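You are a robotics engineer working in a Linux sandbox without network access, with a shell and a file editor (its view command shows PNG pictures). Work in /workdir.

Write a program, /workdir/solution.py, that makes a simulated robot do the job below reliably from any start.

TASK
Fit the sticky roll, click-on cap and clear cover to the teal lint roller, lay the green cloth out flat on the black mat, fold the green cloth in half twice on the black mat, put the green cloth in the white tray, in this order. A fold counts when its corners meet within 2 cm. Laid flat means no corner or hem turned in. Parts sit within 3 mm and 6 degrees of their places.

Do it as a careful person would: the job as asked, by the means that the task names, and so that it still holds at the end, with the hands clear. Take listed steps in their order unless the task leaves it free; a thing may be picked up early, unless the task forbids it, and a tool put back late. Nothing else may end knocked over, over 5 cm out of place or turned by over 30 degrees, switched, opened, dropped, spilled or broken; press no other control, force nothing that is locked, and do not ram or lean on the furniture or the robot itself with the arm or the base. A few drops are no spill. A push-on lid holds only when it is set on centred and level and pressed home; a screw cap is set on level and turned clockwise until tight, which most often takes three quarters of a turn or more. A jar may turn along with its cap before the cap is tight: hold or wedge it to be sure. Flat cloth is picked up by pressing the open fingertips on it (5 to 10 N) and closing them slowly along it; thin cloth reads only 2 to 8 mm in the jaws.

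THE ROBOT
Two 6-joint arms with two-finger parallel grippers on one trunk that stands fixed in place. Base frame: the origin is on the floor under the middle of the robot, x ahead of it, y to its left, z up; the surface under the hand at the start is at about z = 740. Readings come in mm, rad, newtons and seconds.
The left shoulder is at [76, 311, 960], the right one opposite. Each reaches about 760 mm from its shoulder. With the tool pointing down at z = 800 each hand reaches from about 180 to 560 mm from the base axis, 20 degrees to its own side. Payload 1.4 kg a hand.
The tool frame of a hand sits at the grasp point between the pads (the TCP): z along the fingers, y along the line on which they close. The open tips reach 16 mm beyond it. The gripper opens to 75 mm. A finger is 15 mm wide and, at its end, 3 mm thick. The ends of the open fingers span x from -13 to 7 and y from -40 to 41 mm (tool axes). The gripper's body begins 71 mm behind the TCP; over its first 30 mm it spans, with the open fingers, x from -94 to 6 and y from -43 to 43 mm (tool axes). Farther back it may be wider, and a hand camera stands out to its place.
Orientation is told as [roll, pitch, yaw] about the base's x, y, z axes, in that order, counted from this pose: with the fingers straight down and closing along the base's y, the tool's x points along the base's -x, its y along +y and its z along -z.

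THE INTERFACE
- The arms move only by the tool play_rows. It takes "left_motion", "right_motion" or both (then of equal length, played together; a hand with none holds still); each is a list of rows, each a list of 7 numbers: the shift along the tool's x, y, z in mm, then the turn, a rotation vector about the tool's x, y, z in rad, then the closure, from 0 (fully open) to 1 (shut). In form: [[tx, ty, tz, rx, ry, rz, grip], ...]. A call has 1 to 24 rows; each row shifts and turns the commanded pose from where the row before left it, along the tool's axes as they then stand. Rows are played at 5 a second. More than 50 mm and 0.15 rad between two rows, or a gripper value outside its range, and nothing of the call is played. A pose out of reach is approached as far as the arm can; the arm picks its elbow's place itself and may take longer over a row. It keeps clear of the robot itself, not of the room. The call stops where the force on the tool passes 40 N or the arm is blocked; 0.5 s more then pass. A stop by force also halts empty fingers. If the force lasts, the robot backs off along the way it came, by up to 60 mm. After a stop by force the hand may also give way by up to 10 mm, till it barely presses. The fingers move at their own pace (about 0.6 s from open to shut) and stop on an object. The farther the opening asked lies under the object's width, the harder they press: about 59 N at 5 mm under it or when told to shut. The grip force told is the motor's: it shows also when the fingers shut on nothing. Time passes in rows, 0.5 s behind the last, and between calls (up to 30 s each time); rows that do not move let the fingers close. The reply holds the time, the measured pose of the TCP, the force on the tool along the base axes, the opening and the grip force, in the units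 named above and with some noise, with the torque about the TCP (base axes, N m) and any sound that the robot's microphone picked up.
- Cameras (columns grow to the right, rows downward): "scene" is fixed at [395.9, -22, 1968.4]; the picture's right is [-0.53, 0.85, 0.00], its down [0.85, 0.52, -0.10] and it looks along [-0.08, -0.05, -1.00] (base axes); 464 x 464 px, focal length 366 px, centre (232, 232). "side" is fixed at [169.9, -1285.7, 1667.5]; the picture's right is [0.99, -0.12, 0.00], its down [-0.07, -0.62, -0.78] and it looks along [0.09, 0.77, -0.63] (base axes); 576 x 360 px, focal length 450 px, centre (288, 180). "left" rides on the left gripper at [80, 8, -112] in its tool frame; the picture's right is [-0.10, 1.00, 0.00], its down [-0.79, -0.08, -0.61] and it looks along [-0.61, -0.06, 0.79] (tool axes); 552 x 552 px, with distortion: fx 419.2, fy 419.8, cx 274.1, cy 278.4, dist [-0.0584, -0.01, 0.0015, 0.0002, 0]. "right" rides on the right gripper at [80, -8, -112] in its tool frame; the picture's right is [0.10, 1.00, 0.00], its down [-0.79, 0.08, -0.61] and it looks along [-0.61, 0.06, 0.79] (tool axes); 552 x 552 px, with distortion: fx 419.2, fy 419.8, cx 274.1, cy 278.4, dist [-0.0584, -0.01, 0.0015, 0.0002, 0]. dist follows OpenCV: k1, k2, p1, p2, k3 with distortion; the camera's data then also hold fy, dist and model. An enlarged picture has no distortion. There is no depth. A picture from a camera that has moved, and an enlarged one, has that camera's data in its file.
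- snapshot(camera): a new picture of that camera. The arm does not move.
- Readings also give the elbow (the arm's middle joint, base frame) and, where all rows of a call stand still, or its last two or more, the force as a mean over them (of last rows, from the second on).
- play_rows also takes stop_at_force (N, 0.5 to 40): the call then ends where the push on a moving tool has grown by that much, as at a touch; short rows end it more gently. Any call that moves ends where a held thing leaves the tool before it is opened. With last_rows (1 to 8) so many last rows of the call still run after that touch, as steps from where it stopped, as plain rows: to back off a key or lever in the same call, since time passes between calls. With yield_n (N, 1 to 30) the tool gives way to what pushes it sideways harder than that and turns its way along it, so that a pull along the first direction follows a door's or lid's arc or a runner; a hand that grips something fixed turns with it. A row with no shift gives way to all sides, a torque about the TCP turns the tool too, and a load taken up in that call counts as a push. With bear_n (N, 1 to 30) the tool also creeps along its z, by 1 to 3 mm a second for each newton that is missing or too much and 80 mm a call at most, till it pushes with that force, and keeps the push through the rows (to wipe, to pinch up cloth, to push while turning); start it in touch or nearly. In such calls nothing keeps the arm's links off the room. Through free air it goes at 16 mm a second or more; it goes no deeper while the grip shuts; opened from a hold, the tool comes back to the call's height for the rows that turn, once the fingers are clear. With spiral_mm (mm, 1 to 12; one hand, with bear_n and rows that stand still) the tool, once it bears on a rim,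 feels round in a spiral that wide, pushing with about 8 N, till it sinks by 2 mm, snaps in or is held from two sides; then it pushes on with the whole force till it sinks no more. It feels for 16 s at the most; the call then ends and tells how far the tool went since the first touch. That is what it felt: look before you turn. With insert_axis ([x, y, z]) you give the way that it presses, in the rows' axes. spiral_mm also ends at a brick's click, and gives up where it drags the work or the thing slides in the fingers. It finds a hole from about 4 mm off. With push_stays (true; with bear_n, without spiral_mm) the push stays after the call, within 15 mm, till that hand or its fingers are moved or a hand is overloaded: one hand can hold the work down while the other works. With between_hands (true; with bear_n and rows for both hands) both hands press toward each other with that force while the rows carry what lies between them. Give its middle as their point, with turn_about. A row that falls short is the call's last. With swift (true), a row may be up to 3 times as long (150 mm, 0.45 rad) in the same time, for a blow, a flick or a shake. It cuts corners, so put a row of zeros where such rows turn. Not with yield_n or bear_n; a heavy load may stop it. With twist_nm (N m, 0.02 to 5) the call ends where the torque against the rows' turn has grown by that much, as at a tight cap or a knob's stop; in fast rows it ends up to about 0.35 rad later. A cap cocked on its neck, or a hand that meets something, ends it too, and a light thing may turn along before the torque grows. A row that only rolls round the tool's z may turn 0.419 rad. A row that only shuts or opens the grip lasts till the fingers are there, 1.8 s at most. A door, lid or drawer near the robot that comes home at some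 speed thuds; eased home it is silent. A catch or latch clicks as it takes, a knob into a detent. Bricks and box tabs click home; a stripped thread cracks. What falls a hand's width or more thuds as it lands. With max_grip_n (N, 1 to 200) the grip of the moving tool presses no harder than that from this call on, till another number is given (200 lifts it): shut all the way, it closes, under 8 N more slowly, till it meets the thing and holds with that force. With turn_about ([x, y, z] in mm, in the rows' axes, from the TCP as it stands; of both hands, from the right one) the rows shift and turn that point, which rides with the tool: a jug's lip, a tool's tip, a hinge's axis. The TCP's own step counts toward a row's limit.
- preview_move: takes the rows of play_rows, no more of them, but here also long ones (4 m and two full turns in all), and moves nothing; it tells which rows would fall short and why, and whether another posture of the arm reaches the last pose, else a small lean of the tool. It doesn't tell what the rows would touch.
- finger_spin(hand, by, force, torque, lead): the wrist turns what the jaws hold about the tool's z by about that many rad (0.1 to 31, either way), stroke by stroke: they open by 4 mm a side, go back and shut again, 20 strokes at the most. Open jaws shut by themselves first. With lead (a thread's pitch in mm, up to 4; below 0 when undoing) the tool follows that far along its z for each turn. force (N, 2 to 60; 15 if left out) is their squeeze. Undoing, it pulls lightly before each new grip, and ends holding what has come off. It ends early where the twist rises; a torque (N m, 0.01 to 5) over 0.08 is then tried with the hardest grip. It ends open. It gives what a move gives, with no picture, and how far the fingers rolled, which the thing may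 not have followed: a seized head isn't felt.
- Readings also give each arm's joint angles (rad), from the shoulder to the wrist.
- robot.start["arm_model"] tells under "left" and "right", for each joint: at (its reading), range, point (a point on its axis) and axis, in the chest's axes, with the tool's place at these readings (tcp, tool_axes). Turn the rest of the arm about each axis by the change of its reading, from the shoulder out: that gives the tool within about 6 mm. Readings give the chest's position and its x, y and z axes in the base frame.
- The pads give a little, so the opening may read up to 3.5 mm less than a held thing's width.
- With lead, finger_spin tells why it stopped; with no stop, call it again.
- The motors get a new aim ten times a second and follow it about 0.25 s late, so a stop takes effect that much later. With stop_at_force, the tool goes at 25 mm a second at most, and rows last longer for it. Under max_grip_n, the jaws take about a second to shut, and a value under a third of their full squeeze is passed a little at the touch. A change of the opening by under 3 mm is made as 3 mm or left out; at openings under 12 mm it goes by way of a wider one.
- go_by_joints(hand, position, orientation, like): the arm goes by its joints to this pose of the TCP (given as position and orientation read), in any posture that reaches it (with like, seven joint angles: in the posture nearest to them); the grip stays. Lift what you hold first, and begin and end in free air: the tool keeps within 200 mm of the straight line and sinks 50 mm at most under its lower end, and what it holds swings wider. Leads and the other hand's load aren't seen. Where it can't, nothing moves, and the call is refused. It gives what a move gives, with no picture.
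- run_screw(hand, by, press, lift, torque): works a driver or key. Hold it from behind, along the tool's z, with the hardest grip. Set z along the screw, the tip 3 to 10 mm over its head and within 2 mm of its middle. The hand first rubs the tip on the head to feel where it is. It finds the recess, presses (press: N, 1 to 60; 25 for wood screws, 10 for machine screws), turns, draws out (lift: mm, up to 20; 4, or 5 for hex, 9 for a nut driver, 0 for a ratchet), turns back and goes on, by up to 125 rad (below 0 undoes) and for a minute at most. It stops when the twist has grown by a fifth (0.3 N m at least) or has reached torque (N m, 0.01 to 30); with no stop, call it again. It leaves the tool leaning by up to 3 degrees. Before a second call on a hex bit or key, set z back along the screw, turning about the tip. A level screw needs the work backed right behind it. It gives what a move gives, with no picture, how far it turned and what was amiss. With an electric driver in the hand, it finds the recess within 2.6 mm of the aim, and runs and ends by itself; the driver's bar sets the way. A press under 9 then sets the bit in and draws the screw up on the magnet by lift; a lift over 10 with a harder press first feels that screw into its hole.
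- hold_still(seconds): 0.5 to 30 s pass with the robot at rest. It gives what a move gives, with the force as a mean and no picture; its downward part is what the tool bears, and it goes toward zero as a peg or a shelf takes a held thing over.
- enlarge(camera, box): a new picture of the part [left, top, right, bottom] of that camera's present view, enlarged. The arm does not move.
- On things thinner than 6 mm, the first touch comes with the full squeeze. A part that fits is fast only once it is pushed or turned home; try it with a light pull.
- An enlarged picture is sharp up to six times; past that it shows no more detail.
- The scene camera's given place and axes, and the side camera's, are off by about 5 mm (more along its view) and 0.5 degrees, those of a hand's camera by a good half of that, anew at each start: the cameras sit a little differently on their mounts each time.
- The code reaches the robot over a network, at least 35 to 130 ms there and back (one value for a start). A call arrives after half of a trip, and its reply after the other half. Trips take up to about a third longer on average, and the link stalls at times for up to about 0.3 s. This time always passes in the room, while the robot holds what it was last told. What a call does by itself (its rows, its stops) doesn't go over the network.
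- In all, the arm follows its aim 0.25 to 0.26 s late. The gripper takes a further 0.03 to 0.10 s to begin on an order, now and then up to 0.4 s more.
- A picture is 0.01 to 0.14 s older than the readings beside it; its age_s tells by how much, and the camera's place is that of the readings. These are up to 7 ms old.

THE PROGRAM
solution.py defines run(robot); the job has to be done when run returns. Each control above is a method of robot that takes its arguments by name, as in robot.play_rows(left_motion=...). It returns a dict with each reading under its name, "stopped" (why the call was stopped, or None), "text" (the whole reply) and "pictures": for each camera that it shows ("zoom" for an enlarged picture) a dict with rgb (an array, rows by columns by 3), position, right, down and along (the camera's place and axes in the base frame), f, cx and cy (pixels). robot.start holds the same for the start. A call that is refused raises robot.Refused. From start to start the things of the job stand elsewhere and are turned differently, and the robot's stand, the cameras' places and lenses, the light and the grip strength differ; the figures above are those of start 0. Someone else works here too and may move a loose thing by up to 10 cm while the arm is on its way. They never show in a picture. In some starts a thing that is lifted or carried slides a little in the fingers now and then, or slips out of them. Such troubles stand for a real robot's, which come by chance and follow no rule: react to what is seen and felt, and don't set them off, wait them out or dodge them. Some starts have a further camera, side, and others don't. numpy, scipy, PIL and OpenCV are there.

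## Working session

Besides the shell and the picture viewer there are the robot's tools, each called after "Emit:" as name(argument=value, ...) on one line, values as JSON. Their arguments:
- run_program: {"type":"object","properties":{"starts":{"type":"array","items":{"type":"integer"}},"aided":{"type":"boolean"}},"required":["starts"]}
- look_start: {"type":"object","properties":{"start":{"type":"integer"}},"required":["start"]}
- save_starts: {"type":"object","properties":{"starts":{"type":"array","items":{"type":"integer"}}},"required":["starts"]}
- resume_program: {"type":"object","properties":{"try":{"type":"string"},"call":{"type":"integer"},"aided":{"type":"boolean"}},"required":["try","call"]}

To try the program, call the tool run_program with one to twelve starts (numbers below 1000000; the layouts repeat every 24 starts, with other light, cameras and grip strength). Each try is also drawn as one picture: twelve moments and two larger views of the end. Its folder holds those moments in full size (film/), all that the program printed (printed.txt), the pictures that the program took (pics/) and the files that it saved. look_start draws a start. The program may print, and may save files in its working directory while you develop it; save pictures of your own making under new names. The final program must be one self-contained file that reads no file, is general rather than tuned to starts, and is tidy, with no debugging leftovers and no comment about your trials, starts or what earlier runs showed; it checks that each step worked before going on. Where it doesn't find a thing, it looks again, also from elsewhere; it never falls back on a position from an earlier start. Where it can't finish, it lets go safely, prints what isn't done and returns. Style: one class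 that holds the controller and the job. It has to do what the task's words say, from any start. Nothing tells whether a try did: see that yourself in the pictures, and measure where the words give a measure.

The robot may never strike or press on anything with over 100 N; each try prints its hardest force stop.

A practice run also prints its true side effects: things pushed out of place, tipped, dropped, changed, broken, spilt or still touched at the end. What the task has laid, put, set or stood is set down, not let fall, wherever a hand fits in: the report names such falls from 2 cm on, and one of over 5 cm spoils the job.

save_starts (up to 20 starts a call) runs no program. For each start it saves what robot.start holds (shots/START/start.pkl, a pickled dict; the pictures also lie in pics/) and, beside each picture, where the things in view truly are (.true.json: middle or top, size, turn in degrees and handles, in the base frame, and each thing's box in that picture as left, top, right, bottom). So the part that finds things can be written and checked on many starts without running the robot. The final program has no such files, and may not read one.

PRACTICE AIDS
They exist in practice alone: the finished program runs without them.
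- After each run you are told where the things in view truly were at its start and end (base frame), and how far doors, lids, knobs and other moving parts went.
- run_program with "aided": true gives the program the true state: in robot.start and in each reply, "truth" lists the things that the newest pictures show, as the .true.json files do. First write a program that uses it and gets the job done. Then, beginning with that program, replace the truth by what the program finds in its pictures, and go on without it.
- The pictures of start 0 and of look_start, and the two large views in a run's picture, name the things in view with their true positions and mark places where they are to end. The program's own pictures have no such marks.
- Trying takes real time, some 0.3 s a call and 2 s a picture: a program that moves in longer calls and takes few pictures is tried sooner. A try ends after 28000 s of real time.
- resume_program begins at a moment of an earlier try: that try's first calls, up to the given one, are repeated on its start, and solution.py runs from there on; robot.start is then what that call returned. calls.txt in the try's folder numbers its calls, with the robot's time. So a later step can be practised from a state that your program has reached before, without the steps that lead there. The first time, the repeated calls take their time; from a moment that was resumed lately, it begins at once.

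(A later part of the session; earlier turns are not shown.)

```bash
cd /workdir && cat src/c_ctrl.py
```

```text
class Job:
    """Drives the two arms, and does the job with them."""

    def __init__(self, robot):
        self.robot = robot
        self.reading = robot.start
        self.random = np.random.default_rng(0)
        self.lens = robot.start["pictures"]
        self.given_mount = {hand: np.linalg.inv(self.read_pose(hand)) @ camera_pose(self.lens[hand])
                            for hand in HANDS}
        self.joint_error = {hand: np.zeros(6) for hand in HANDS}
        self.base = {hand: np.eye(4) for hand in HANDS}
        self.camera_error = {camera: np.zeros(6) for camera in self.lens}
        self.aim = {hand: self.read_joints(hand) for hand in HANDS}
        self.goal = dict(self.aim)
        self.heading = {hand: np.zeros(6) for hand in HANDS}
        self.grip = {hand: 0.0 for hand in HANDS}
        self.load = {hand: NO_LOAD for hand in HANDS}
        self.cast = {camera: np.median(chroma(lens["rgb"]), axis=(0, 1)) for camera, lens in self.lens.items()}
        self.mat = None
        self.obstacles = {}
        self.poses = {}
        self.fitted, self.toppled = [], set()
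        self.held, self.hold = None, None
        self.setbacks = 0  # the more there were, the more the ways to hold a part are varied
        self.tray = None
        self.view = None  # the last picture of the cloth
        self.tried = []  # where it was last held

    # ------------------------------------------------------------ readings

    def read_pose(self, hand):
        rotation = Rotation.from_euler("xyz", self.reading[hand + "_orientation"]).as_matrix()
        return make_pose(self.reading[hand + "_position"], rotation @ TOOL_DOWN)

    def read_joints(self, hand):
        return inverse(hand, self.read_pose(hand))

    def link_joints(self, hand, read):
        """Joint angles behind the gears, which sag and trail the motors' last movement."""
        return read + sag(hand, read) - MOTOR_PLAY * np.tanh((self.aim[hand] - read) / deg(0.1))

    def true_joints(self, hand):
        return self.link_joints(hand, self.read_joints(hand)) + self.joint_error[hand]

    def pose_at(self, hand, joints):
        return self.base[hand] @ forward(hand, joints)

    def joints_for(self, hand, poses):
        return inverse(hand, np.linalg.inv(self.base[hand]) @ poses)

    def pose(self, hand):
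        return self.pose_at(hand, self.true_joints(hand))

    def goal_pose(self, hand):
        return self.pose_at(hand, self.goal[hand])

    def width(self, hand):
        return self.reading[hand + "_gripper_width"]

    def force(self, hand):
        return np.array(self.reading.get(hand + "_mean force", self.reading[hand + "_force"]))

    # ------------------------------------------------------------ motion

    def play(self, aims, grips=None, **options):
        """Send the motors through the given joint aims. Returns why the robot stopped, or None."""
        paths = {hand: np.vstack([self.aim[hand], path]) for hand, path in aims.items()}
        sizes = [self.row_sizes(hand, path, 47.0, 0.14) for hand, path in paths.items()]
        cuts = np.ceil(np.max(sizes, axis=0) + 1e-6).astype(int)
        times = np.concatenate([[0.0]] + [i + np.arange(1, n + 1) / n for i, n in enumerate(cuts)])
        rows = {}
        for hand, path in paths.items():
            closure = np.append(self.grip[hand], np.broadcast_to((grips or {}).get(hand, self.grip[hand]), len(cuts)))
            paths[hand] = np.column_stack([np.interp(times, np.arange(len(path)), column)
                                           for column in np.column_stack([path, closure]).T])
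            poses = forward(hand, paths[hand][:, :6])
            steps = np.linalg.inv(poses[:-1]) @ poses[1:]
            rows[hand] = np.column_stack([steps[:, :3, 3], Rotation.from_matrix(steps[:, :3, :3]).as_rotvec(),
                                          paths[hand][1:, 6]])
        for chunk in np.array_split(np.arange(len(times) - 1), (len(times) + 22) // 24):
            motions = {hand + "_motion": rows[hand][chunk].tolist() for hand in rows}
            try:
                self.reading = self.robot.play_rows(**motions, **options)
            except self.robot.Refused as refusal:
                raise Trouble("a move was refused: %s" % refusal) from refusal
            for hand, path in paths.items():
                self.aim[hand], self.grip[hand] = path[chunk[-1] + 1, :6], float(path[chunk[-1] + 1, 6])
            stopped = self.reading["stopped"] or ("out of reach" in self.reading["text"] and "out of reach")
            if stopped:
                for hand in paths:
                    self.take_up(hand)
                return stopped
        return None

    @staticmethod
    def row_sizes(hand, path, shift, rotation):
        """The size of each step of a joint path, in units of the given shift or rotation."""
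        poses = forward(hand, path)
        steps = np.linalg.inv(poses[:-1]) @ poses[1:]
        return np.maximum(np.linalg.norm(steps[:, :3, 3], axis=1) / shift,
                          Rotation.from_matrix(steps[:, :3, :3]).magnitude() / rotation)

    def take_up(self, hand):
        """Aim the motors where the arm stands, so that the aim is known again."""
        aim = self.read_joints(hand)
        try:
            self.reading = self.robot.go_by_joints(hand=hand, position=list(self.reading[hand + "_position"]),
                                                   orientation=list(self.reading[hand + "_orientation"]))
        except self.robot.Refused:
            pass
        self.aim[hand], self.heading[hand] = aim, np.zeros(6)
        self.goal[hand] = self.true_joints(hand)

    def motor_aims(self, hand, path, push=None):
        """Aims that take the soft joints through true angles, pushing with a force at the TCP."""
        aims = path - self.joint_error[hand] - sag(hand, path)
        for aim, step in zip(aims, np.diff(np.vstack([self.goal[hand], path]), axis=0)):
            self.heading[hand] = np.clip(self.heading[hand] + step / deg(0.15), -1, 1)
            aim += (FRICTION_LAG + MOTOR_PLAY) * self.heading[hand]
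        self.goal[hand] = path[-1]
        if push is not None:
            aims += np.sum(jacobian(hand, path) * np.asarray(push)[..., None, :], axis=-1) / STIFFNESS
        return aims

    def follow(self, paths, speed=220.0, ease=2, grips=None, **options):
        """Move along joint paths with equally many points, easing in and out over some rows."""
        paths = {hand: np.vstack([self.goal[hand], path]) for hand, path in paths.items()}
        sizes = [self.row_sizes(hand, path, 0.2 * speed, min(0.13, speed / 900)) for hand, path in paths.items()]
        way = np.append(0.0, np.cumsum(np.max(sizes, axis=0) + 1e-6))
        count = int(np.ceil(way[-1])) + ease
        pace = np.minimum(np.minimum(np.arange(1, count + 1) / ease, np.arange(count, 0, -1) / (ease + 1)), 1.0)
        stations = np.cumsum(pace) / pace.sum() * way[-1]
        aims = {}
        for hand, path in paths.items():
            aims[hand] = self.motor_aims(hand, np.column_stack([np.interp(stations, way, c) for c in path.T]))
        return self.play(aims, grips, **options)

    def line_path(self, hand, poses, start=None, count=12):
        """Joint angles along straight lines through the given poses."""
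        corners = [self.goal_pose(hand) if start is None else start] + list(poses)
        fractions = np.linspace(0, 1, count + 1)[1:]
        return self.joints_for(hand, np.concatenate([blend(a, b, fractions) for a, b in zip(corners, corners[1:])]))

    def glide(self, hand, *poses, speed=120.0, **options):
        """Move one hand along straight lines."""
        path = self.line_path(hand, poses)
        if self.joint_room(path).min() < -0.06:
            raise Trouble("a place is out of reach")
        return self.follow({hand: path}, speed, **options)

    def step(self, hand, pose):
        """Move one hand a short way, in a single row."""
        return self.play({hand: self.motor_aims(hand, self.joints_for(hand, pose[None]))})

    def push_down(self, hand, forces):
        """Push down where the hand stands, with one force after the other."""
        path = np.tile(self.goal[hand], (len(forces), 1))
        return self.play({hand: self.motor_aims(hand, path, -np.outer(forces, UP))})

    def settle(self, hand, pose, tolerance):
        """Make up for what friction leaves the hand short of a pose."""
        for _ in range(3):
            miss = pose[:3, 3] - self.pose(hand)[:3, 3]
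            if not tolerance < np.linalg.norm(miss) < 8.0:
                return
            self.step(hand, shifted(self.goal_pose(hand), 0.8 * miss))

    def set_grip(self, hand, width, rows=3, **options):
        closures = np.linspace(self.grip[hand], 1.0 - width / OPENING, rows + 1)[1:]
        return self.play({hand: [self.aim[hand]] * rows}, {hand: closures}, **options)

    # ------------------------------------------------------------ planning

    @staticmethod
    def joint_room(joints):
        return np.minimum(joints - JOINT_LOW, JOINT_HIGH - joints).min(axis=-1)

    def spheres(self, hand, joints, width=None, load=None):
        width = self.width(hand) if width is None else width
        load = self.load[hand] if load is None else load
        centres, radii = arm_spheres(hand, joints, np.vstack([hand_spheres(width), load]))
        return transform(self.base[hand], centres), radii

    def clearance(self, hand, joints, ignore=(), width=None, load=None):
        """The least distance of arm, gripper and load from the room, up to 60 mm, for each set of joint angles."""
        centres, radii = self.spheres(hand, joints, width, load)
        x, y, z = np.moveaxis(centres, -1, 0)
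        gaps = [np.maximum(np.maximum(x - 165.0, z - 895.0), np.abs(y) - 440.0), np.hypot(x + 90.0, y) - 70.0]
        gaps.append(z - TABLE + 30.0 * (radii < 10.0) * ("table" in ignore))
        if self.mat is not None:
            beyond_mat = self.mat[0] + MAT_SIZE[0] / 2 + 25.0 + 0.6 * (z - TABLE) - x
            gaps.append(np.maximum(0.85 * beyond_mat, np.abs(y - self.mat[1]) - MAT_SIZE[1] / 2 + 20.0))
            gaps += [self.mat[0] + TABLE_HIGH[0] + 40.0 - x, self.mat[1] + TABLE_HIGH[1] + 40.0 - y]
        least = np.min(gaps, axis=0)
        for columns in (np.array(columns) for name, columns in self.obstacles.items() if name not in ignore):
            middle, spread = columns[:, :2].mean(axis=0), np.ptp(columns[:, :2], axis=0).max() + columns[:, 2].max()
            near = np.maximum(z - columns[:, 3].max(), np.hypot(x - middle[0], y - middle[1]) - spread) < radii + 60.0
            aside, above = cdist(centres[near][:, :2], columns[:, :2]) - columns[:, 2], z[near][:, None] - columns[:, 3]
            gap = np.where((aside > 0) & (above > 0), np.sqrt(aside ** 2 + above ** 2), np.maximum(aside, above))
            least[near] = np.minimum(least[near], gap.min(axis=1))
        least = np.minimum(least - radii, 60.0).min(axis=-1)
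        if "arm" in ignore:
            return least
        return np.minimum(least, self.arms_apart(hand, joints, self.goal[OTHER[hand]], width, load))

    def arms_apart(self, hand, joints, other_joints, width=None, load=None):
        """The least distance between the arms; where that is wide, only a lower bound of it."""
        centres, radii = self.spheres(hand, joints, width, load)
        others, other_radii = self.spheres(OTHER[hand], other_joints, width)
        lane = np.min(SIDE[hand] * centres[..., 1] - radii, axis=-1) - np.max(SIDE[hand] * others[..., 1] + other_radii, axis=-1)
        if np.all(lane > 70.0):
            return lane
        squares = (np.sum(centres ** 2, axis=-1)[..., None] + np.sum(others ** 2, axis=-1)[..., None, :]
                   - 2 * centres @ np.swapaxes(others, -1, -2))
        return np.min(np.sqrt(np.maximum(squares, 0)) - radii[:, None] - other_radii, axis=(-1, -2))

    def route(self, hand, goal, margin, ignore):
        """A short joint path to the goal that keeps clear of everything, and low if the hand is loaded."""
        start = self.goal[hand]
        ends = self.clearance(hand, np.array([start, goal]), ignore)

        def clear(paths):
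            near = [gap - 3.0 + 60.0 * np.abs(paths - end).max(axis=-1) for gap, end in zip(ends, (start, goal))]
            return np.all(self.clearance(hand, paths, ignore) >= np.minimum(margin, np.min(near, axis=0)), axis=0)

        def through(*corners):
            return np.vstack([np.linspace(a, b, int(np.abs((b - a) * [6, 6, 5, 3, 2, 2]).max() * 6) + 3)
                              for a, b in zip(corners, corners[1:])])

        def stops(end, other, spread):
            """Postures that can be reached straight from one end."""
            on_way = end + np.outer(self.random.choice([0.0, 0.0, 0.25, 0.5], 50), other - end)
            shifts = spread * self.random.uniform([-100, -100, 0], [100, 100, 70], (50, 3))
            joints = np.vstack([inverse(hand, shifted(forward(hand, on_way), shifts)),
                                inverse(hand, shifted(forward(hand, end), np.outer([25, 50, 110, 180], UP))),
                                end + np.outer([0.2, 0.4, 0.6], [0, -1, 0, 0.4, 0, 0]),
                                end + self.random.normal(size=(15, 6)) * [0.25, 0.35, 0.3, 0.4, 0.3, 0.5]])
            joints = joints[self.joint_room(joints) > 0]
            return np.vstack([end, joints[clear(np.linspace(end, joints, 6)[1:])]])

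        if clear(through(start, goal)):
            return through(start, goal)
        for spread in (1.0, 1.5, 2.0, 2.0, 3.0):
            ways = np.array([[start, a, b, goal] for a, b in itertools.product(stops(start, goal, spread), stops(goal, start, spread))])
            costs = np.linalg.norm(np.diff(ways, axis=1) * [3, 3, 2, 1, 1, 0.7], axis=2).sum(axis=1)
            costs += bool(len(self.load[hand])) * forward(hand, ways)[..., 2, 3].max(axis=1) / 40.0
            for batch in np.array_split(ways[np.argsort(costs)[:360]], 6):
                for corners in batch[clear(np.linspace(batch[:, 1], batch[:, 2], 9)[1:-1])][:8]:
                    if clear(through(*corners)):
                        return through(*corners)
        raise Trouble("no clear way for the %s arm" % hand)

    def travel(self, hand, pose, margin=25.0, ignore=(), speed=220.0):
        """Take a hand to a pose through free air."""
        stopped = self.follow({hand: self.route(hand, self.joints_for(hand, pose), margin, ignore)}, speed)
        if stopped:
            raise Trouble("the %s arm was stopped on its way: %s" % (hand, stopped))

    def travel_together(self, poses, margin=25.0):
        """Take the hands to their poses: both at once where they stay apart, else one after the other."""
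        if len(poses) == 2:
            paths = {hand: resampled(self.route(hand, self.joints_for(hand, pose), margin, ("arm",)), 50)
                     for hand, pose in poses.items()}
            apart = self.arms_apart("left", paths["left"], paths["right"])
            if apart.min() > min(margin + 15.0, apart[0] - 2.0, apart[-1] - 2.0):
                if self.follow(paths):
                    raise Trouble("the arms were stopped on their way")
                return
        for hand, pose in poses.items():
            self.travel(hand, pose, margin)

    @staticmethod
    def park_pose(hand):
        yaw = SIDE[hand] * deg(80)
        return tool_pose(arm_base(hand) + turn(2, yaw) @ [270.0, 0.0, 75.0], yaw, deg(25))

    def park(self, *hands):
        """Take the arms out of the scene camera's view of the table."""
        self.travel_together({hand: self.park_pose(hand) for hand in hands or HANDS
                              if np.abs(self.goal[hand] - self.joints_for(hand, self.park_pose(hand))).max() > 0.1})

    # ------------------------------------------------------------ cameras

    def placed(self, view):
        """The view with its camera's true pose, as far as the errors of arm and mount are known."""
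        camera = view["camera"]
        correction = small_pose(self.camera_error[camera])
        if camera not in HANDS:
            return dict(view, pose=view["given"] @ correction)
        tool = self.pose_at(camera, view["joints"] + self.joint_error[camera])
        mount = self.given_mount[camera] @ correction
        return dict(view, tool=tool, mount=mount, pose=tool @ mount)

    def plain_view(self, camera):
        """The geometry of a camera's whole picture, without taking one."""
        lens = self.lens[camera]
        view = dict(camera=camera, rgb=lens["rgb"], f=lens["f"], centre=np.array([lens["cx"], lens["cy"]]),
                    given=camera_pose(lens), cast=self.cast[camera])
        if camera in HANDS:
            view["joints"] = self.link_joints(camera, self.read_joints(camera))
        return self.placed(view)

    def look(self, camera, points=None):
        """A new picture without distortion, enlarged to the given points if there are any."""
        view = self.plain_view(camera)
        size = np.array(view["rgb"].shape[1::-1])
        corner, side = np.zeros(2), size
        if points is not None:
            pixels = np.clip(project(view, points), 0, size)
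            side = np.clip(np.ptp(pixels, axis=0).max(), size / 6, size)
            corner = np.clip((pixels.min(axis=0) + pixels.max(axis=0) - side) / 2, 0, size - side)
        box = [int(value) for value in np.append(corner, corner + side)]
        picture = self.robot.enlarge(camera=camera, box=box)["pictures"]["zoom"]
        view.update(rgb=picture["rgb"], f=picture["f"], centre=np.array([picture["cx"], picture["cy"]]))
        if camera in HANDS:
            read = inverse(camera, camera_pose(picture) @ np.linalg.inv(self.given_mount[camera]))
            view["joints"] = self.link_joints(camera, read)
        view = self.placed(view)
        view["mask"] = self.covered(view)
        return view

    def covered(self, view):
        """The pixels in which the robot may hide the table."""
        mask = np.zeros(view["rgb"].shape[:2], np.uint8)
        for hand in HANDS:
            if hand == view["camera"]:
                mask |= gripper_mask(view, self.width(hand))
                continue
            centres, radii = self.spheres(hand, self.true_joints(hand), load=NO_LOAD)
            depths = (centres - view["pose"][:3, 3]) @ view["pose"][:3, 2]
            for pixel, radius, depth in zip(project(view, centres), radii, depths):
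                if depth > 60.0:
                    cv2.circle(mask, tuple(pixel.astype(int).tolist()), int(view["f"] * (radius + 8) / depth), 1, -1)
        return mask

    # ------------------------------------------------------------ calibration

    def find_mat(self, view):
        """Place and turn (x, y, yaw) of the large dark rectangle on the table, or None."""
        low, step = np.array([150.0, -750.0]), 3.0
        grey = cv2.GaussianBlur(plan_image(view, low, (950, 750), TABLE, step).max(axis=2), (5, 5), 0)
        best = None
        for level in np.percentile(grey[grey > 0], np.arange(10, 55, 5)):
            dark = cv2.morphologyEx(((grey > 0) & (grey < level)).astype(np.uint8), cv2.MORPH_OPEN, np.ones((9, 9)))
            for patch in blobs(dark, 0.6 * MAT_SIZE.prod() / step ** 2):
                corners = cv2.boxPoints(cv2.minAreaRect(np.argwhere(patch).astype(np.float32))) * step + low
                sides = sorted(np.diff(corners[:3], axis=0), key=np.linalg.norm)
                misfit = np.abs(np.linalg.norm(sides, axis=1) - MAT_SIZE).sum()
                if misfit < 60.0 and (best is None or misfit < best[0]):
                    best = misfit, np.append(corners.mean(axis=0), np.arctan(sides[0][1] / (sides[0][0] + 1e-9)))
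        return None if best is None else best[1]

    def calibration_poses(self, hand, count):
        """Widely differing postures in which the hand's camera sees a corner of the mat."""
        view = self.plain_view(hand)
        mask, outline = gripper_mask(view, OPENING), mat_outline(self.mat)[0]
        tries = 2500
        targets = outline[40 * self.random.integers(4, size=tries)] + self.random.normal(size=(tries, 3)) * [50, 50, 0]
        turned = tool_pose(np.zeros(3), *deg(self.random.uniform([-110, -25, -22], [110, 45, 22], (tries, 3))).T)
        cameras = turned @ view["mount"]
        sight = unit(cameras[:, :3, 2] - 0.2 * cameras[:, :3, 1])
        poses = shifted(turned, targets - sight * self.random.uniform(200, 480, (tries, 1)) - cameras[:, :3, 3])
        joints = inverse(hand, poses)
        outside = np.linalg.norm(poses[:, :2, 3] - arm_base(hand)[:2], axis=1) > 170.0
        joints = joints[(self.joint_room(joints) > 0.12) & (sight[:, 2] < -0.45) & outside]
        joints = joints[self.clearance(hand, joints) > 55.0]
        seen = [in_sight(mask, project(view, outline, pose @ view["mount"]), 30).reshape(4, -1).sum(axis=1)
                for pose in forward(hand, joints)]
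        joints = joints[np.sort(seen, axis=1)[:, -2] >= 7]
        chosen, scale = [joints[0]], [1.5, 1.5, 1.5, 1.0, 1.5, 0.6]
        while len(chosen) < count:
            apart = np.linalg.norm((joints[:, None] - np.array(chosen)) * scale, axis=-1).min(axis=1)
            chosen.append(joints[apart.argmax()])
        tour = [self.goal[hand]]
        while chosen:
            tour.append(chosen.pop(int(np.linalg.norm(np.array(chosen) - tour[-1], axis=1).argmin())))
        return forward(hand, np.array(tour[1:]))

    def fit_calibration(self, views):
        """Fit the errors of arms and cameras, and the mat's place, to the edges of mat and fingers.

        Returns for each view the share of its edge points that fit.
        """
        arm_spread = np.concatenate([deg([0.8, 0.4, 0.4, 3, 3, 4]), [8, 3, 3], deg([0.3, 0.4, 0.01]),
                                     [2.5, 2.5, 2.5], deg([0.3, 0.3, 0.3])])
        arm_usual = np.zeros(18)
        arm_usual[[8, 10]] = -2.5, deg(-0.9)
        spread = np.concatenate([arm_spread, arm_spread, [4, 4, 8], deg([0.4, 0.4, 0.4]), [30, 30, 0.05]])
        usual = np.concatenate([arm_usual, arm_usual, np.zeros(6), self.mat])
        own = [[i for i, view in enumerate(views) if view["camera"] == hand] for hand in HANDS]
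        greys = [brightness(view) for view in views]
        finger_greys = [np.mean([greys[i] for i in indices], axis=0) for indices in own]
        greys = [np.where(view["mask"] > 0, np.nan, grey) for view, grey in zip(views, greys)]
        fingers = finger_outline(OPENING)

        def adopt(scaled):
            values = usual + scaled * spread
            for hand, errors in zip(HANDS, values[:36].reshape(2, 3, 6)):
                self.joint_error[hand], self.camera_error[hand] = errors[0], errors[2]
                self.base[hand] = base_error(hand, errors[1])
            self.camera_error["scene"], self.mat = values[36:42], values[42:]
            placed, outline = [self.placed(view) for view in views], mat_outline(self.mat)
            mounted = [dict(placed[indices[0]], pose=placed[indices[0]]["mount"]) for indices in own]
            return [(view, outline) for view in placed] + [(view, fingers) for view in mounted]

        def misfits(scaled):
            return [np.sum((project(view, outline[0][found]) - places[found]) * normals[found], axis=1)
                    for (view, outline), (places, normals, found) in zip(adopt(scaled), edges)]

        scaled = np.zeros(len(spread))
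        for reach, noise in ((70, 12.0), (30, 5.0), (12, 2.0), (6, 1.5)):
            edges = []
            for index, ((view, outline), grey) in enumerate(zip(adopt(scaled), greys + finger_greys)):
                pixels, normals = outward_normals(view, *outline)
                limits = (reach, 0.25) if index < len(views) else (min(reach, 14), 0.15, 0.8)
                places, found = rising_edges(grey, pixels, normals, *limits)
                edges.append((places, normals, found))
            scaled = robust_fit(lambda x: np.concatenate(misfits(x)) / noise, scaled)
        shares = [np.mean(np.abs(misfit) < 2.5) if len(misfit) > 8 else 0.0 for misfit in misfits(scaled)]
        self.goal = {hand: self.true_joints(hand) for hand in HANDS}
        return shares

    def calibrate(self):
        """Learn where hands and cameras truly are, from pictures of the mat's edges."""
        views = [self.look("scene", mat_outline(self.mat)[0] * [1.05, 1.05, 1])]
        for _ in range(3):
            for hand in HANDS:
                for pose in self.calibration_poses(hand, 12):
                    self.travel(hand, pose, margin=45.0)
                    views.append(self.look(hand))
                self.park(hand)
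            if np.median(self.fit_calibration(views)) > 0.75:
                return
        raise Trouble("the cameras could not be calibrated")
```

```bash
cd /workdir && wc src/*; head -c 29000 src/d_roller.py
```

```text
   369   2418  17427 src/a_head.py
   288   1989  15085 src/b_parts.py
   190   1296  10182 src/b_shape.py
   435   2617  24829 src/c_ctrl.py
   455   3053  26331 src/d_roller.py
   415   3023  25016 src/e_cloth.py
    50    222   2129 src/y_job.py
     4      3     40 src/z_run.py
  2206  14621 121039 total

    # ------------------------------------------------------------ finding the parts

    def group(self, name):
        """A part with whatever is fitted to it, as [(name, height)]."""
        return [(name, 0.0)] + [(part, SEATS[part]) for part in self.fitted if name == "roller"]

    def note(self, name, pose):
        """Remember how a part rests, and keep clear of it."""
        self.poses[name] = pose
        if not on_end(pose):
            self.toppled.add(name)
        if upright(pose):
            self.obstacles[name] = [(*pose[:2, 3], radius, TABLE + foot + top) for part, foot in self.group(name)
                                    for (radius, top, _), above in zip(PROFILES[part], PROFILES[part][1:])
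                                    if above[0] < radius]
        else:
            axis = transform(pose, np.outer(np.linspace(0.1, 0.9, 7), part_height(name) * UP))
            self.obstacles[name] = [(x, y, part_radius(name), z + part_radius(name)) for x, y, z in axis]

    def forget(self, name):
        self.poses.pop(name, None)
        self.obstacles.pop(name, None)

    def measure(self, view, name, pose, reach, bare=False):
        """The pose of a resting part near a given one, and the share of its outline that is seen there.

        Of a `bare` roller only its own edges count, as the parts on it have some play.
        """
        group, pose = self.group(name)[:1 if bare else None], settled(name, pose)
        blockers = [(part, lifted(rest, height)) for other, rest in dict(self.poses, **{name: pose}).items()
                    for part, height in self.group(other) if (part, height) not in group]
        if self.held:
            blockers.append((self.held, self.held_pose()))
        steps, give = np.arange(-reach, reach + 1.0, 1.5), 0.7 if view["camera"] == "scene" else 2.5
        if not on_end(pose):
            search = [(1, steps), (2, steps), (3, deg(np.arange(-6, 7, 2)))]
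            return fit_body(view, group, pose, np.array([give, 5, 5, 0.08, 0.004, 0, 0]), search, part_height(name) / 2, blockers)
        top, spread = 0.9 * part_height(name), np.array([5, 5, give, 0.004, 0.004, 0, 0])
        leaning, share = fit_body(view, group, pose, spread, [(0, steps), (1, steps)], top, blockers)
        return shifted(pose, (lifted(leaning, top) - lifted(pose, top))[:3, 3]), share

    def on_open_table(self, point):
        """Whether a point is on the table at the left arm's side, and not where the leaflet stands."""
        ahead, leftward = point[:2] - self.mat[:2]
        return ahead > -235.0 and leftward > -240.0 and (ahead < 250.0 or leftward > 240.0)

    def wrong_way_round(self, view, name, pose):
        """Whether a part's foot is where a pose has its top.

        The cap shows that. The cover is taken to be as it was, and else like the roll, whose ends are
        equal, to have its top toward the arm, as it is stood up by that.
        """
        axis, facing = pose[:3, 2], unit(view["pose"][:3, 3] - pose[:3, 3]) @ pose[:3, 2]
        before = self.poses[name][:3, 2] @ axis if name in self.poses else 0.0
        if name == "cap" and abs(facing) > 0.5:
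            return hollow_shows(view, pose) == (facing > 0)
        if name in ("cap", "cover") and abs(before) > 0.5:
            return before < 0
        return name != "roller" and axis @ (arm_base("left") - midpoint(name, pose)) < 0

    def find(self, view, name, low, high):
        """Look for a part where it was, and if in doubt all over a region of the table; note it if it is there."""
        def rated(guesses):
            measured = [(merit, *self.measure(view, name, pose, 6.0)) for merit, pose in guesses
                        if merit > 0.25 and self.on_open_table(midpoint(name, pose))]
            return [(merit + share + 0.12 * on_end(pose), pose) for merit, pose, share in measured]

        found = rated([colour_match(view, self.group(name), [self.poses[name]], 6.0)] if name in self.poses else [])
        if not found or found[0][0] < 1.4:
            found += rated(spot(view, self.group(name), low, high))
        merit, pose = max(found, key=lambda guess: guess[0], default=(0.0, None))
        if merit < 1.0 or not (in_full_view(view, name, pose) or merit > 1.4 and upright(pose)):
            return False
        self.note(name, settled(name, turned_over(name, pose) if self.wrong_way_round(view, name, pose) else pose))
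        return True

    def watch(self, hand, target):
        """Take a hand to where its camera sees a point from above; returns whether there is such a place."""
        mount = self.given_mount[hand]
        yaws, tilts, distances = np.meshgrid(deg(np.arange(-40, 41, 20)), deg([-15, 0, 15, 30]), [330, 400, 470])
        turned = tool_pose(np.zeros(3), bearing(hand, target) + yaws.ravel(), tilts.ravel())
        cameras = turned @ mount
        sight = unit(cameras[:, :3, 2] - 0.3 * cameras[:, :3, 1])
        poses = shifted(turned, target - sight * distances.reshape(-1, 1) - cameras[:, :3, 3])
        joints = self.joints_for(hand, poses)
        usable = (self.joint_room(joints) > 0.08) & (self.clearance(hand, joints) > 30.0) & (poses[:, 2, 3] > TABLE + 215)
        if usable.any():
            self.travel(hand, poses[np.where(usable, np.abs(yaws + tilts).ravel(), np.inf).argmin()])
        return usable.any()

    def survey(self):
        """Find the parts that rest on the table, and the cloth. Returns the names of missing parts."""
        self.park()
        missing = [name for name in PROFILES if name not in self.fitted and name != self.held]
        middle, low, high = self.mat[:2], self.mat[:2] + TABLE_LOW * [1, 0.4], self.mat[:2] + TABLE_HIGH
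        for index, offset in enumerate(([90, 480], [0, 0], [90, 750])):
            if missing or index == 0:
                view = self.look("scene", around(middle + offset, 310.0, 0.0, 100.0))
                if index == 0:
                    self.note_cloth(view)
                missing = [name for name in missing if not self.find(view, name, low, high)]
        guesses = [np.array(self.obstacles[name][0][:2]) for name in missing if name in self.obstacles]
        for target in guesses + [middle + offset for offset in ([150, 350], [100, 560], [-60, 700], [50, 100])]:
            if missing and self.watch("left", np.append(target, TABLE + 40.0)):
                view = self.look("left")
                missing = [name for name in missing if not self.find(view, name, target - 220.0, target + 220.0)]
        for name in missing:
            self.poses.pop(name, None)
        return missing

    # ------------------------------------------------------------ handling the parts

    def held_pose(self):
        return self.pose("left") @ np.linalg.inv(self.hold)

    def grip_on(self, name):
        return GRIPS["roller with " + self.fitted[-1] if name == "roller" and self.fitted else name]

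    def jaw_width(self, name):
        return min(OPENING, self.grip_on(name)[0] + 26.0)

    def holds(self, name, tilts):
        """Ways to hold a part, as poses of the tool in the part's frame; loose parts are held by the nearer end."""
        _, height, pad = self.grip_on(name)
        heights = np.where((np.abs(tilts) > deg(92)) & (name != "roller"), part_height(name) - height, height)
        poses = tool_pose(np.outer(heights, UP), 0.0, tilts)
        return shifted(poses, -poses[:, :3, :3] @ pad)

    def ways(self, name, rests, holds, stages=((0.0, 0.0), (30.0, 0.0)), ignore=()):
        """For each hold the index of the best of several resting poses of a part, and its merit; zero is no way.

        The hand takes the part through stages (height, twist), and comes to and leaves the first along its fingers.
        """
        poses = [shifted(rests @ standing(np.zeros(3), 0.0, twist), height * UP)[:, None] @ holds for height, twist in stages]
        joints = self.joints_for("left", np.array(poses + [backed(poses[0], way) for way in (30.0, 60.0, 90.0)]))
        room, slant = self.joint_room(joints).min(axis=0), np.abs(poses[0][..., 2, 1])
        usable = (room > 0.04) & (fingertips(poses[0])[..., 2] - slant * self.jaw_width(name) / 2 > TABLE)
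        gap = np.zeros(room.shape)
        gap[usable] = self.clearance("left", joints[:, usable], (name, "table", "arm") + ignore,
                                     self.jaw_width(name), NO_LOAD).min(axis=0)
        merit = np.minimum(gap, 20.0) / 20.0 + np.minimum(room, 0.25) / 0.25 + 2.0 - np.abs(joints[0, ..., 5]) / 2.0 - slant
        merit *= (gap > 6.0) * self.random.uniform(max(0.4, 1.0 - 0.1 * self.setbacks), 1.0, merit.shape)
        return merit.argmax(axis=0), merit.max(axis=0)

    def take(self, name, hold):
        """Look at a resting part from close by, and pick it up."""
        self.set_grip("left", self.jaw_width(name), rows=2, max_grip_n=200)
        middle = midpoint(name, self.poses[name])
        self.travel("left", backed(self.poses[name] @ hold, 90.0), margin=20.0)
        view = self.look("left", np.vstack([around(middle, 60.0, 0.0, 30.0), lifted(self.poses[name], part_height(name))[:3, 3]]))
        pose, share = self.measure(view, name, self.poses[name], 12.0)
        if share < 0.45 or name == "cap" and self.wrong_way_round(view, name, pose):
            self.find(self.look("left"), name, middle[:2] - 150.0, middle[:2] + 150.0)
            raise Trouble("the %s is not as it was seen" % name)
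        del self.poses[name]
        self.grasp(name, pose, hold)
        self.forget(name)
        self.glide("left", shifted(self.goal_pose("left"), 30.0 * UP), speed=90.0)
        self.check_held()

    def grasp(self, name, pose, hold):
        """Bring the open fingers along their length to a part, and close them on it."""
        if self.glide("left", backed(pose @ hold, 45.0), pose @ hold, speed=90.0):
            raise Trouble("the hand met something on its way to the %s" % name)
        self.settle("left", pose @ hold, 1.5 if self.grip_on(name)[2][2] else 3.0)
        self.set_grip("left", 0.0, rows=1, max_grip_n=FIRM_GRIP if name == "roller" else GENTLE_GRIP)
        self.set_grip("left", 0.0, rows=2)
        if abs(self.width("left") + 1.0 - self.grip_on(name)[0]) > 4.0:
            raise Trouble("the fingers missed the %s" % name)
        tool, axis = self.pose("left"), pose[:3, 2]
        ahead, away = unit(np.cross(tool[:3, 1], axis)), tool[:3, 3] - pose[:3, 3]
        self.adopt_hold(name, tool_pose([away @ ahead, 0.0, away @ axis], 0.0, np.arctan2(tool[:3, 2] @ ahead, -tool[:3, 2] @ axis)))

    def adopt_hold(self, name, hold):
        self.held, self.hold = name, hold
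        spheres = part_spheres(name)
        self.load["left"] = np.column_stack([transform(np.linalg.inv(hold), spheres[:, :3]), spheres[:, 3]])

    def check_held(self):
        """Notice if the part is lost, and keep well clear of where it may have fallen."""
        if self.width("left") < 0.6 * self.grip_on(self.held)[0]:
            name, self.held, self.load["left"] = self.held, None, NO_LOAD
            self.obstacles[name] = [(*self.held_pose()[:2, 3], 110.0, TABLE + part_height(name))]
            raise Trouble("the %s slipped out of the fingers" % name)

    def carry_part(self, pose):
        """Take the held part to a pose, slowly, so that it would not topple or roll far if it fell."""
        try:
            self.travel("left", pose @ self.hold, margin=20.0, speed=110.0)
        except Trouble:
            self.set_grip("left", 0.0, rows=10)
            self.check_held()
            raise
        self.check_held()

    def inspect_held(self, view):
        """See how the part sits in the fingers."""
        name, guess = self.held, view["tool"] @ np.linalg.inv(self.hold)
        spread = np.array([1.2, 0.5, 1.2, 0.008, 0.03 if name == "cap" else 0.012, 0.0, 0.012 * (name in ("roll", "cover"))])
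        slides = [(0, np.arange(-9, 10, 1.5)), (2, np.arange(-33, 7, 1.5)), (4, deg(np.arange(-16, 17, 2)))]
        (pose, share), (slid, slid_share) = (fit_body(dict(view, mask=0 * view["mask"]), self.group(name), guess, spread, search,
                                                      self.hold[2, 3]) for search in ((), slides))
        if max(share, slid_share) > 0.35:
            self.adopt_hold(name, np.linalg.inv(slid if slid_share > share + 0.12 else pose) @ view["tool"])

    def let_go(self):
        """Open the fingers and draw them back from the part."""
        width = self.jaw_width(self.held) if self.held else OPENING
        self.set_grip("left", min(self.width("left") + 4.0, OPENING), rows=2, max_grip_n=200)
        self.set_grip("left", width, rows=2)
        self.held, self.load["left"] = None, NO_LOAD
        path = self.line_path("left", [backed(self.goal_pose("left"), 80.0)])
        self.follow({"left": np.clip(path, JOINT_LOW, JOINT_HIGH)}, 100.0)

    @staticmethod
    def attitudes(name, place):
        """Sets of poses in which a part may be let go at a place, best first.

        These are upright or nearly so, then lying with the top toward the arm, then lying across.
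        """
        out, sets = bearing("left", place), []
        lying = itertools.product((-0.4, 0.2, 0.45), LYING[name] + deg([0, -10, 10]))
        for most_outward, tip in [(1.0, tip) for tip in deg([0, 8, 25] if name == "cap" else [0, 8])] + list(lying):
            rests = np.concatenate([resting(name, place, side * tip, out + TURNS) for side in (1, -1)])
            sets.append(rests[rests[:, :3, 2] @ turn(2, out)[:, 0] < most_outward])
        return sets

    def set_down(self):
        """Set the held part down at a free place: upright if the hand can do that, else lying."""
        name = self.held
        for rests in itertools.chain(*zip(*[self.attitudes(name, place) for place in self.spots(name)])):
            (index,), (merit,) = self.ways(name, rests, self.hold[None])
            if merit > 0:
                self.carry_part(shifted(rests[index], 30.0 * UP))
                self.inspect_held(self.look("left"))
                self.glide("left", *[shifted(rests[index], height * UP) @ self.hold for height in (15.0, -3.0)], speed=50.0)
                self.check_held()
                self.note(name, settled(name, self.held_pose()))
                return self.let_go()
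        raise Trouble("there is no room to set the %s down" % name)

    def spots(self, name):
        """Free places for a part, best first: well off the mat for the roller, on the mat for the others."""
        grid = np.mgrid[-180:300:20, -100:790:20].reshape(2, -1).T
        places = on_table(self.mat[:2] + grid)
        merit = self.spot_merit(name, places)
        return places[np.argsort(-merit)[:min(40, np.sum(merit > 0))]]

    def spot_merit(self, name, places):
        columns = np.array([column for other, columns in self.obstacles.items() if other != name for column in columns])
        gap = np.min(np.linalg.norm(places[:, None, :2] - columns[:, :2], axis=2) - columns[:, 2], axis=1)
        reach = np.linalg.norm((places - arm_base("left"))[:, :2], axis=1)
        off_mat = places[:, 1] - self.mat[1] - MAT_SIZE[1] / 2
        scene = self.plain_view("scene")
        seen = in_sight(np.zeros(scene["rgb"].shape[:2]), project(scene, places + 190.0 * UP))
        cramped = np.maximum(0.0, 380.0 - places[:, 0]) * (off_mat < 0.0)
        merit = 300.0 + np.minimum(gap, 140.0) - np.abs(reach - 435.0) + 25.0 * seen - 0.05 * np.abs(off_mat) - cramped
        return merit * (gap > 65.0) * (np.abs(reach - 440.0) < 80.0) * (off_mat > 220.0 if name == "roller" else off_mat < 0.0)

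    def hold_worth(self, name, holds):
        """For each hold how near to upright the part could be set down with it; zero if not at all."""
        reached = [self.ways(name, rests, holds)[1] for place in self.spots(name)[:1] for rests in self.attitudes(name, place)]
        return np.max([np.zeros(len(holds))] + [(merits + 3.0 * rank) * (merits > 0)
                                                for rank, merits in enumerate(reached[::-1])], axis=0)

    def move(self, name, depth=0):
        """Carry a part to a free place and stand it up there, or else first one that is in its way."""
        pose = self.poses[name]
        tilts = deg(np.arange(-40, 71, 5) if upright(pose) else np.arange(-180, 180, 5))
        holds = self.holds(name, tilts)
        worth = 1.0 - 0.6 * np.abs(tilts - deg(30)) if upright(pose) else self.hold_worth(name, holds)
        others = [other for other in self.poses if other != name]
        for ignore in [(), ("cloth",)] + [("cloth", other) for other in others] + [("cloth", *others)]:
            spins, merits = self.ways(name, pose @ SPINS, holds, ignore=ignore)
            merits = (merits + worth) * (merits * worth > 0)
            if merits.max() > 0 and len(ignore) < 2:
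                self.take(name, SPINS[spins[merits.argmax()]] @ holds[merits.argmax()])
                return self.set_down()
            if merits.max() > 0 and depth < 2:
                return self.move(min(ignore[1:], key=lambda other: np.linalg.norm((self.poses[other] - pose)[:2, 3])), depth + 1)
        raise Trouble("the %s is out of reach" % name)

    # ------------------------------------------------------------ the lint roller

    @staticmethod
    def descent(name):
        """Heights and twists by which a part goes on: fine steps down to its entry, then long ones."""
        heights = np.arange(206.0, max(SEATS[name], 161.0), -3.5)
        rest = heights[-1] - SEATS[name]
        heights = np.append(heights, np.linspace(heights[-1], SEATS[name] - 1.5, int(rest / 22) + 2)[1:])
        return list(zip(heights, deg(2.0) * (np.arange(len(heights)) - 8)))

    def ways_on(self, name, holds):
        """For each hold the best spin with which a part goes onto the roller, and its merit."""
        stages = self.descent(name)
        spins, merits = self.ways(name, self.poses["roller"] @ SPINS, holds, [stages[-1], stages[0]], ("roller",))
        return SPINS[spins], merits

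    def sight(self, spin):
        """Hold the part where the roller's top shows beside or under it, and measure both in one picture."""
        roller, small = self.poses["roller"], self.held == "cap"
        offsets = [[-10.0, 0.0, 235.0]] if small else [[-45.0, side, 206.0] for side in (70.0, -70.0)]
        poses = roller @ spin @ make_pose(offsets, np.eye(3))
        joints = self.joints_for("left", poses @ self.hold)
        self.carry_part(poses[np.argmax(np.minimum(self.clearance("left", joints), 30.0) / 300.0 + self.joint_room(joints))])
        view = self.look("left", np.vstack([around(roller[:3, 3], 30.0, 50.0, 190.0),
                                            around(self.held_pose()[:3, 3], 30.0, 200.0, 240.0 + part_height(self.held))]))
        self.inspect_held(view)
        roller, share = self.measure(view, "roller", roller, 12.0, bare=small)
        if share < 0.4:
            raise Trouble("the roller is no longer where it was")
        self.note("roller", roller)

    def lower_on(self, spin):
        """Twist the held part down onto the roller; returns whether it got to its seat.

        The twist keeps every joint moving one way, so that friction leaves a steady error to steer against.
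        """
        stages = [self.poses["roller"] @ spin @ standing(np.zeros(3), *stage) for stage in self.descent(self.held)]
        self.glide("left", lifted(stages[0], 6.0) @ self.hold, speed=100.0)
        bias = np.zeros(3)
        for stage in stages:
            stopped = self.step("left", shifted(stage @ self.hold, bias))
            self.check_held()
            miss = self.held_pose()[:3, 3] - stage[:3, 3]
            if stopped or miss[2] > (6.0 if stage[2, 3] > TABLE + 160.0 else 11.0):
                self.glide("left", stages[0] @ self.hold, speed=60.0)
                return False
            bias[:2] -= 0.6 * np.clip(miss[:2], -2.5, 2.5)
        return True

    def press_home(self):
        """Push the held part down, harder each time, and let go. Returns whether it was heard to snap."""
        self.set_grip("left", 0.0, rows=2, max_grip_n=FIRM_GRIP)
        self.goal["left"], pushing, snapped = self.true_joints("left"), 0.0, False
        for force in [9.0, 14.0, 19.0, 24.0, 30.0] if self.held == "cap" else [5.0]:
            stopped = self.push_down("left", np.linspace(pushing, force, 3)[1:])
            pushing, snapped = 0.0 if stopped else force, "heard" in self.reading["text"]
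            if stopped or snapped:
                break
        self.push_down("left", np.linspace(pushing, 0.0, 4)[1:])
        self.let_go()
        return snapped

    def put_on(self, spin):
        """Bring the held part to its seat on the roller. Returns whether it was heard to snap."""
        for _ in range(4):
            self.sight(spin)
            (spin,), (merit,) = self.ways_on(self.held, self.hold[None])
            if merit == 0:
                raise Trouble("the %s has turned too far in the fingers" % self.held)
            if self.lower_on(spin):
                return self.press_home()
        if self.held == "cover" and "cover" in self.toppled:
            self.adopt_hold("cover", turned_over("cover", np.eye(4)) @ self.hold)
            raise Trouble("the cover seems to be upside down")
        raise Trouble("the %s would not go on" % self.held)

    def height_on_roller(self, name):
        """How far above its seat the hand's camera sees a part on the roller, or None if it isn't there."""
        view = self.look("left", around(self.poses["roller"][:3, 3], 45.0, 0.0, 230.0))
        under = self.group("roller")
        self.fitted.append(name)
        roller = self.measure(view, "roller", self.poses["roller"], 6.0)[0]
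        self.fitted.pop()
        pose, share = fit_body(view, [(name, 0.0)], lifted(roller, SEATS[name]), np.array([0.7, 0.7, 3, 0.01, 0.01, 0, 0]),
                               [(2, np.arange(-2.0, 112.0))], blockers=[(part, lifted(roller, height)) for part, height in under])
        if share < 0.4 or colour_match(view, [(name, 0.0)], [pose], 3.0)[0] < 0.15:
            return None
        self.note("roller", roller)
        return pose[2, 3] - roller[2, 3] - SEATS[name]

    def fit(self, name):
        """Take a part and fit it to the roller, or first bring it to where that can be done."""
        tilts = deg(np.arange(10, 51, 5))
        holds = self.holds(name, tilts)
        spins, merits = self.ways_on(name, holds)
        pick_spins, pick_merits = self.ways(name, self.poses[name] @ SPINS, holds)
        total = (merits + pick_merits - 0.9 * np.abs(tilts - deg(25))) * (merits * pick_merits > 0)
        if total.max() == 0:
            return self.move(name if merits.max() > 0 else self.nearest_to_roller())
        hold, spin = holds[total.argmax()], spins[total.argmax()]
        self.take(name, SPINS[pick_spins[total.argmax()]] @ hold)
        try:
            snapped = self.put_on(spin)
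        except Trouble as trouble:
            if self.held:
                raise
            print("Looking at the roller:", trouble)
            snapped = False
            self.let_go()
            self.travel("left", backed(lifted(self.poses["roller"], SEATS[name]) @ spin @ hold, 80.0), 20.0, (name,))
        self.see_seated(name, spin @ hold, snapped)

    def see_seated(self, name, hold, snapped):
        """Make sure that a part is on its seat, and push it home if it sits higher."""
        for _ in range(3):
            rise = 0.0 if snapped and name == "cap" else self.height_on_roller(name)
            if rise is None:
                raise Trouble("the %s is not on the roller" % name)
            if rise < (1.5 if name == "cap" else 2.5):
                self.forget(name)
                self.fitted.append(name)
                return self.note("roller", self.poses["roller"])
            seat = lifted(self.poses["roller"], SEATS[name])
            self.set_grip("left", self.jaw_width(name), rows=2)
            self.grasp(name, lifted(seat, rise), hold)
            self.glide("left", shifted(self.goal_pose("left"), -rise * UP), speed=40.0)
            snapped = self.press_home()
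        raise Trouble("the %s is not on its seat" % name)

    def nearest_to_roller(self):
        return min((name for name in self.poses if name != "roller"),
                   key=lambda name: np.linalg.norm((self.poses[name] - self.poses["roller"])[:2, 3]))

    def withdraw(self):
        """Draw the empty left hand back from whatever it is at."""
        if not self.held and self.clearance("left", self.goal["left"]) < 10.0:
            self.let_go()

    def assemble(self):
        """Fit roll, cap and cover to the roller, in this order."""
        for _ in range(24):
            todo = [name for name in SEATS if name not in self.fitted]
            if not todo:
                return
            try:
                missing = self.survey()
                fallen = [name for name, pose in self.poses.items() if not upright(pose)]
                if self.held:
                    self.set_down()
                elif "roller" in missing or todo[0] in missing:
                    raise Trouble("the %s is not to be seen" % missing[0])
                elif fallen:
                    self.move(fallen[0])
                elif not self.fitted and self.spot_merit("roller", self.poses["roller"][None, :3, 3])[0] == 0:
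                    self.move("roller")
                else:
                    self.fit(todo[0])
            except SETBACKS as setback:
                print("Trying again:", setback)
                self.setbacks += 1
                self.withdraw()
        raise Trouble("the lint roller could not be put together")

    def note_cloth(self, view):
        """Keep clear of the cloth, which may be heaped up toward its middle."""
        low, step = self.mat[:2] + TABLE_LOW, 5.0
        plan = plan_image(view, low, self.mat[:2] + TABLE_HIGH, TABLE + 10.0, step)
        patches = blobs(tinted(plan, view["cast"], "cloth"), 100)
        if patches:
            inward = step * ndimage.distance_transform_edt(np.any(patches, axis=0))[::5, ::5]
            self.obstacles["cloth"] = [(*(low + 5 * step * index), 15.0, TABLE + min(20.0 + 1.2 * inward[tuple(index)], 70.0))
                                       for index in np.argwhere(inward > 0)]
```

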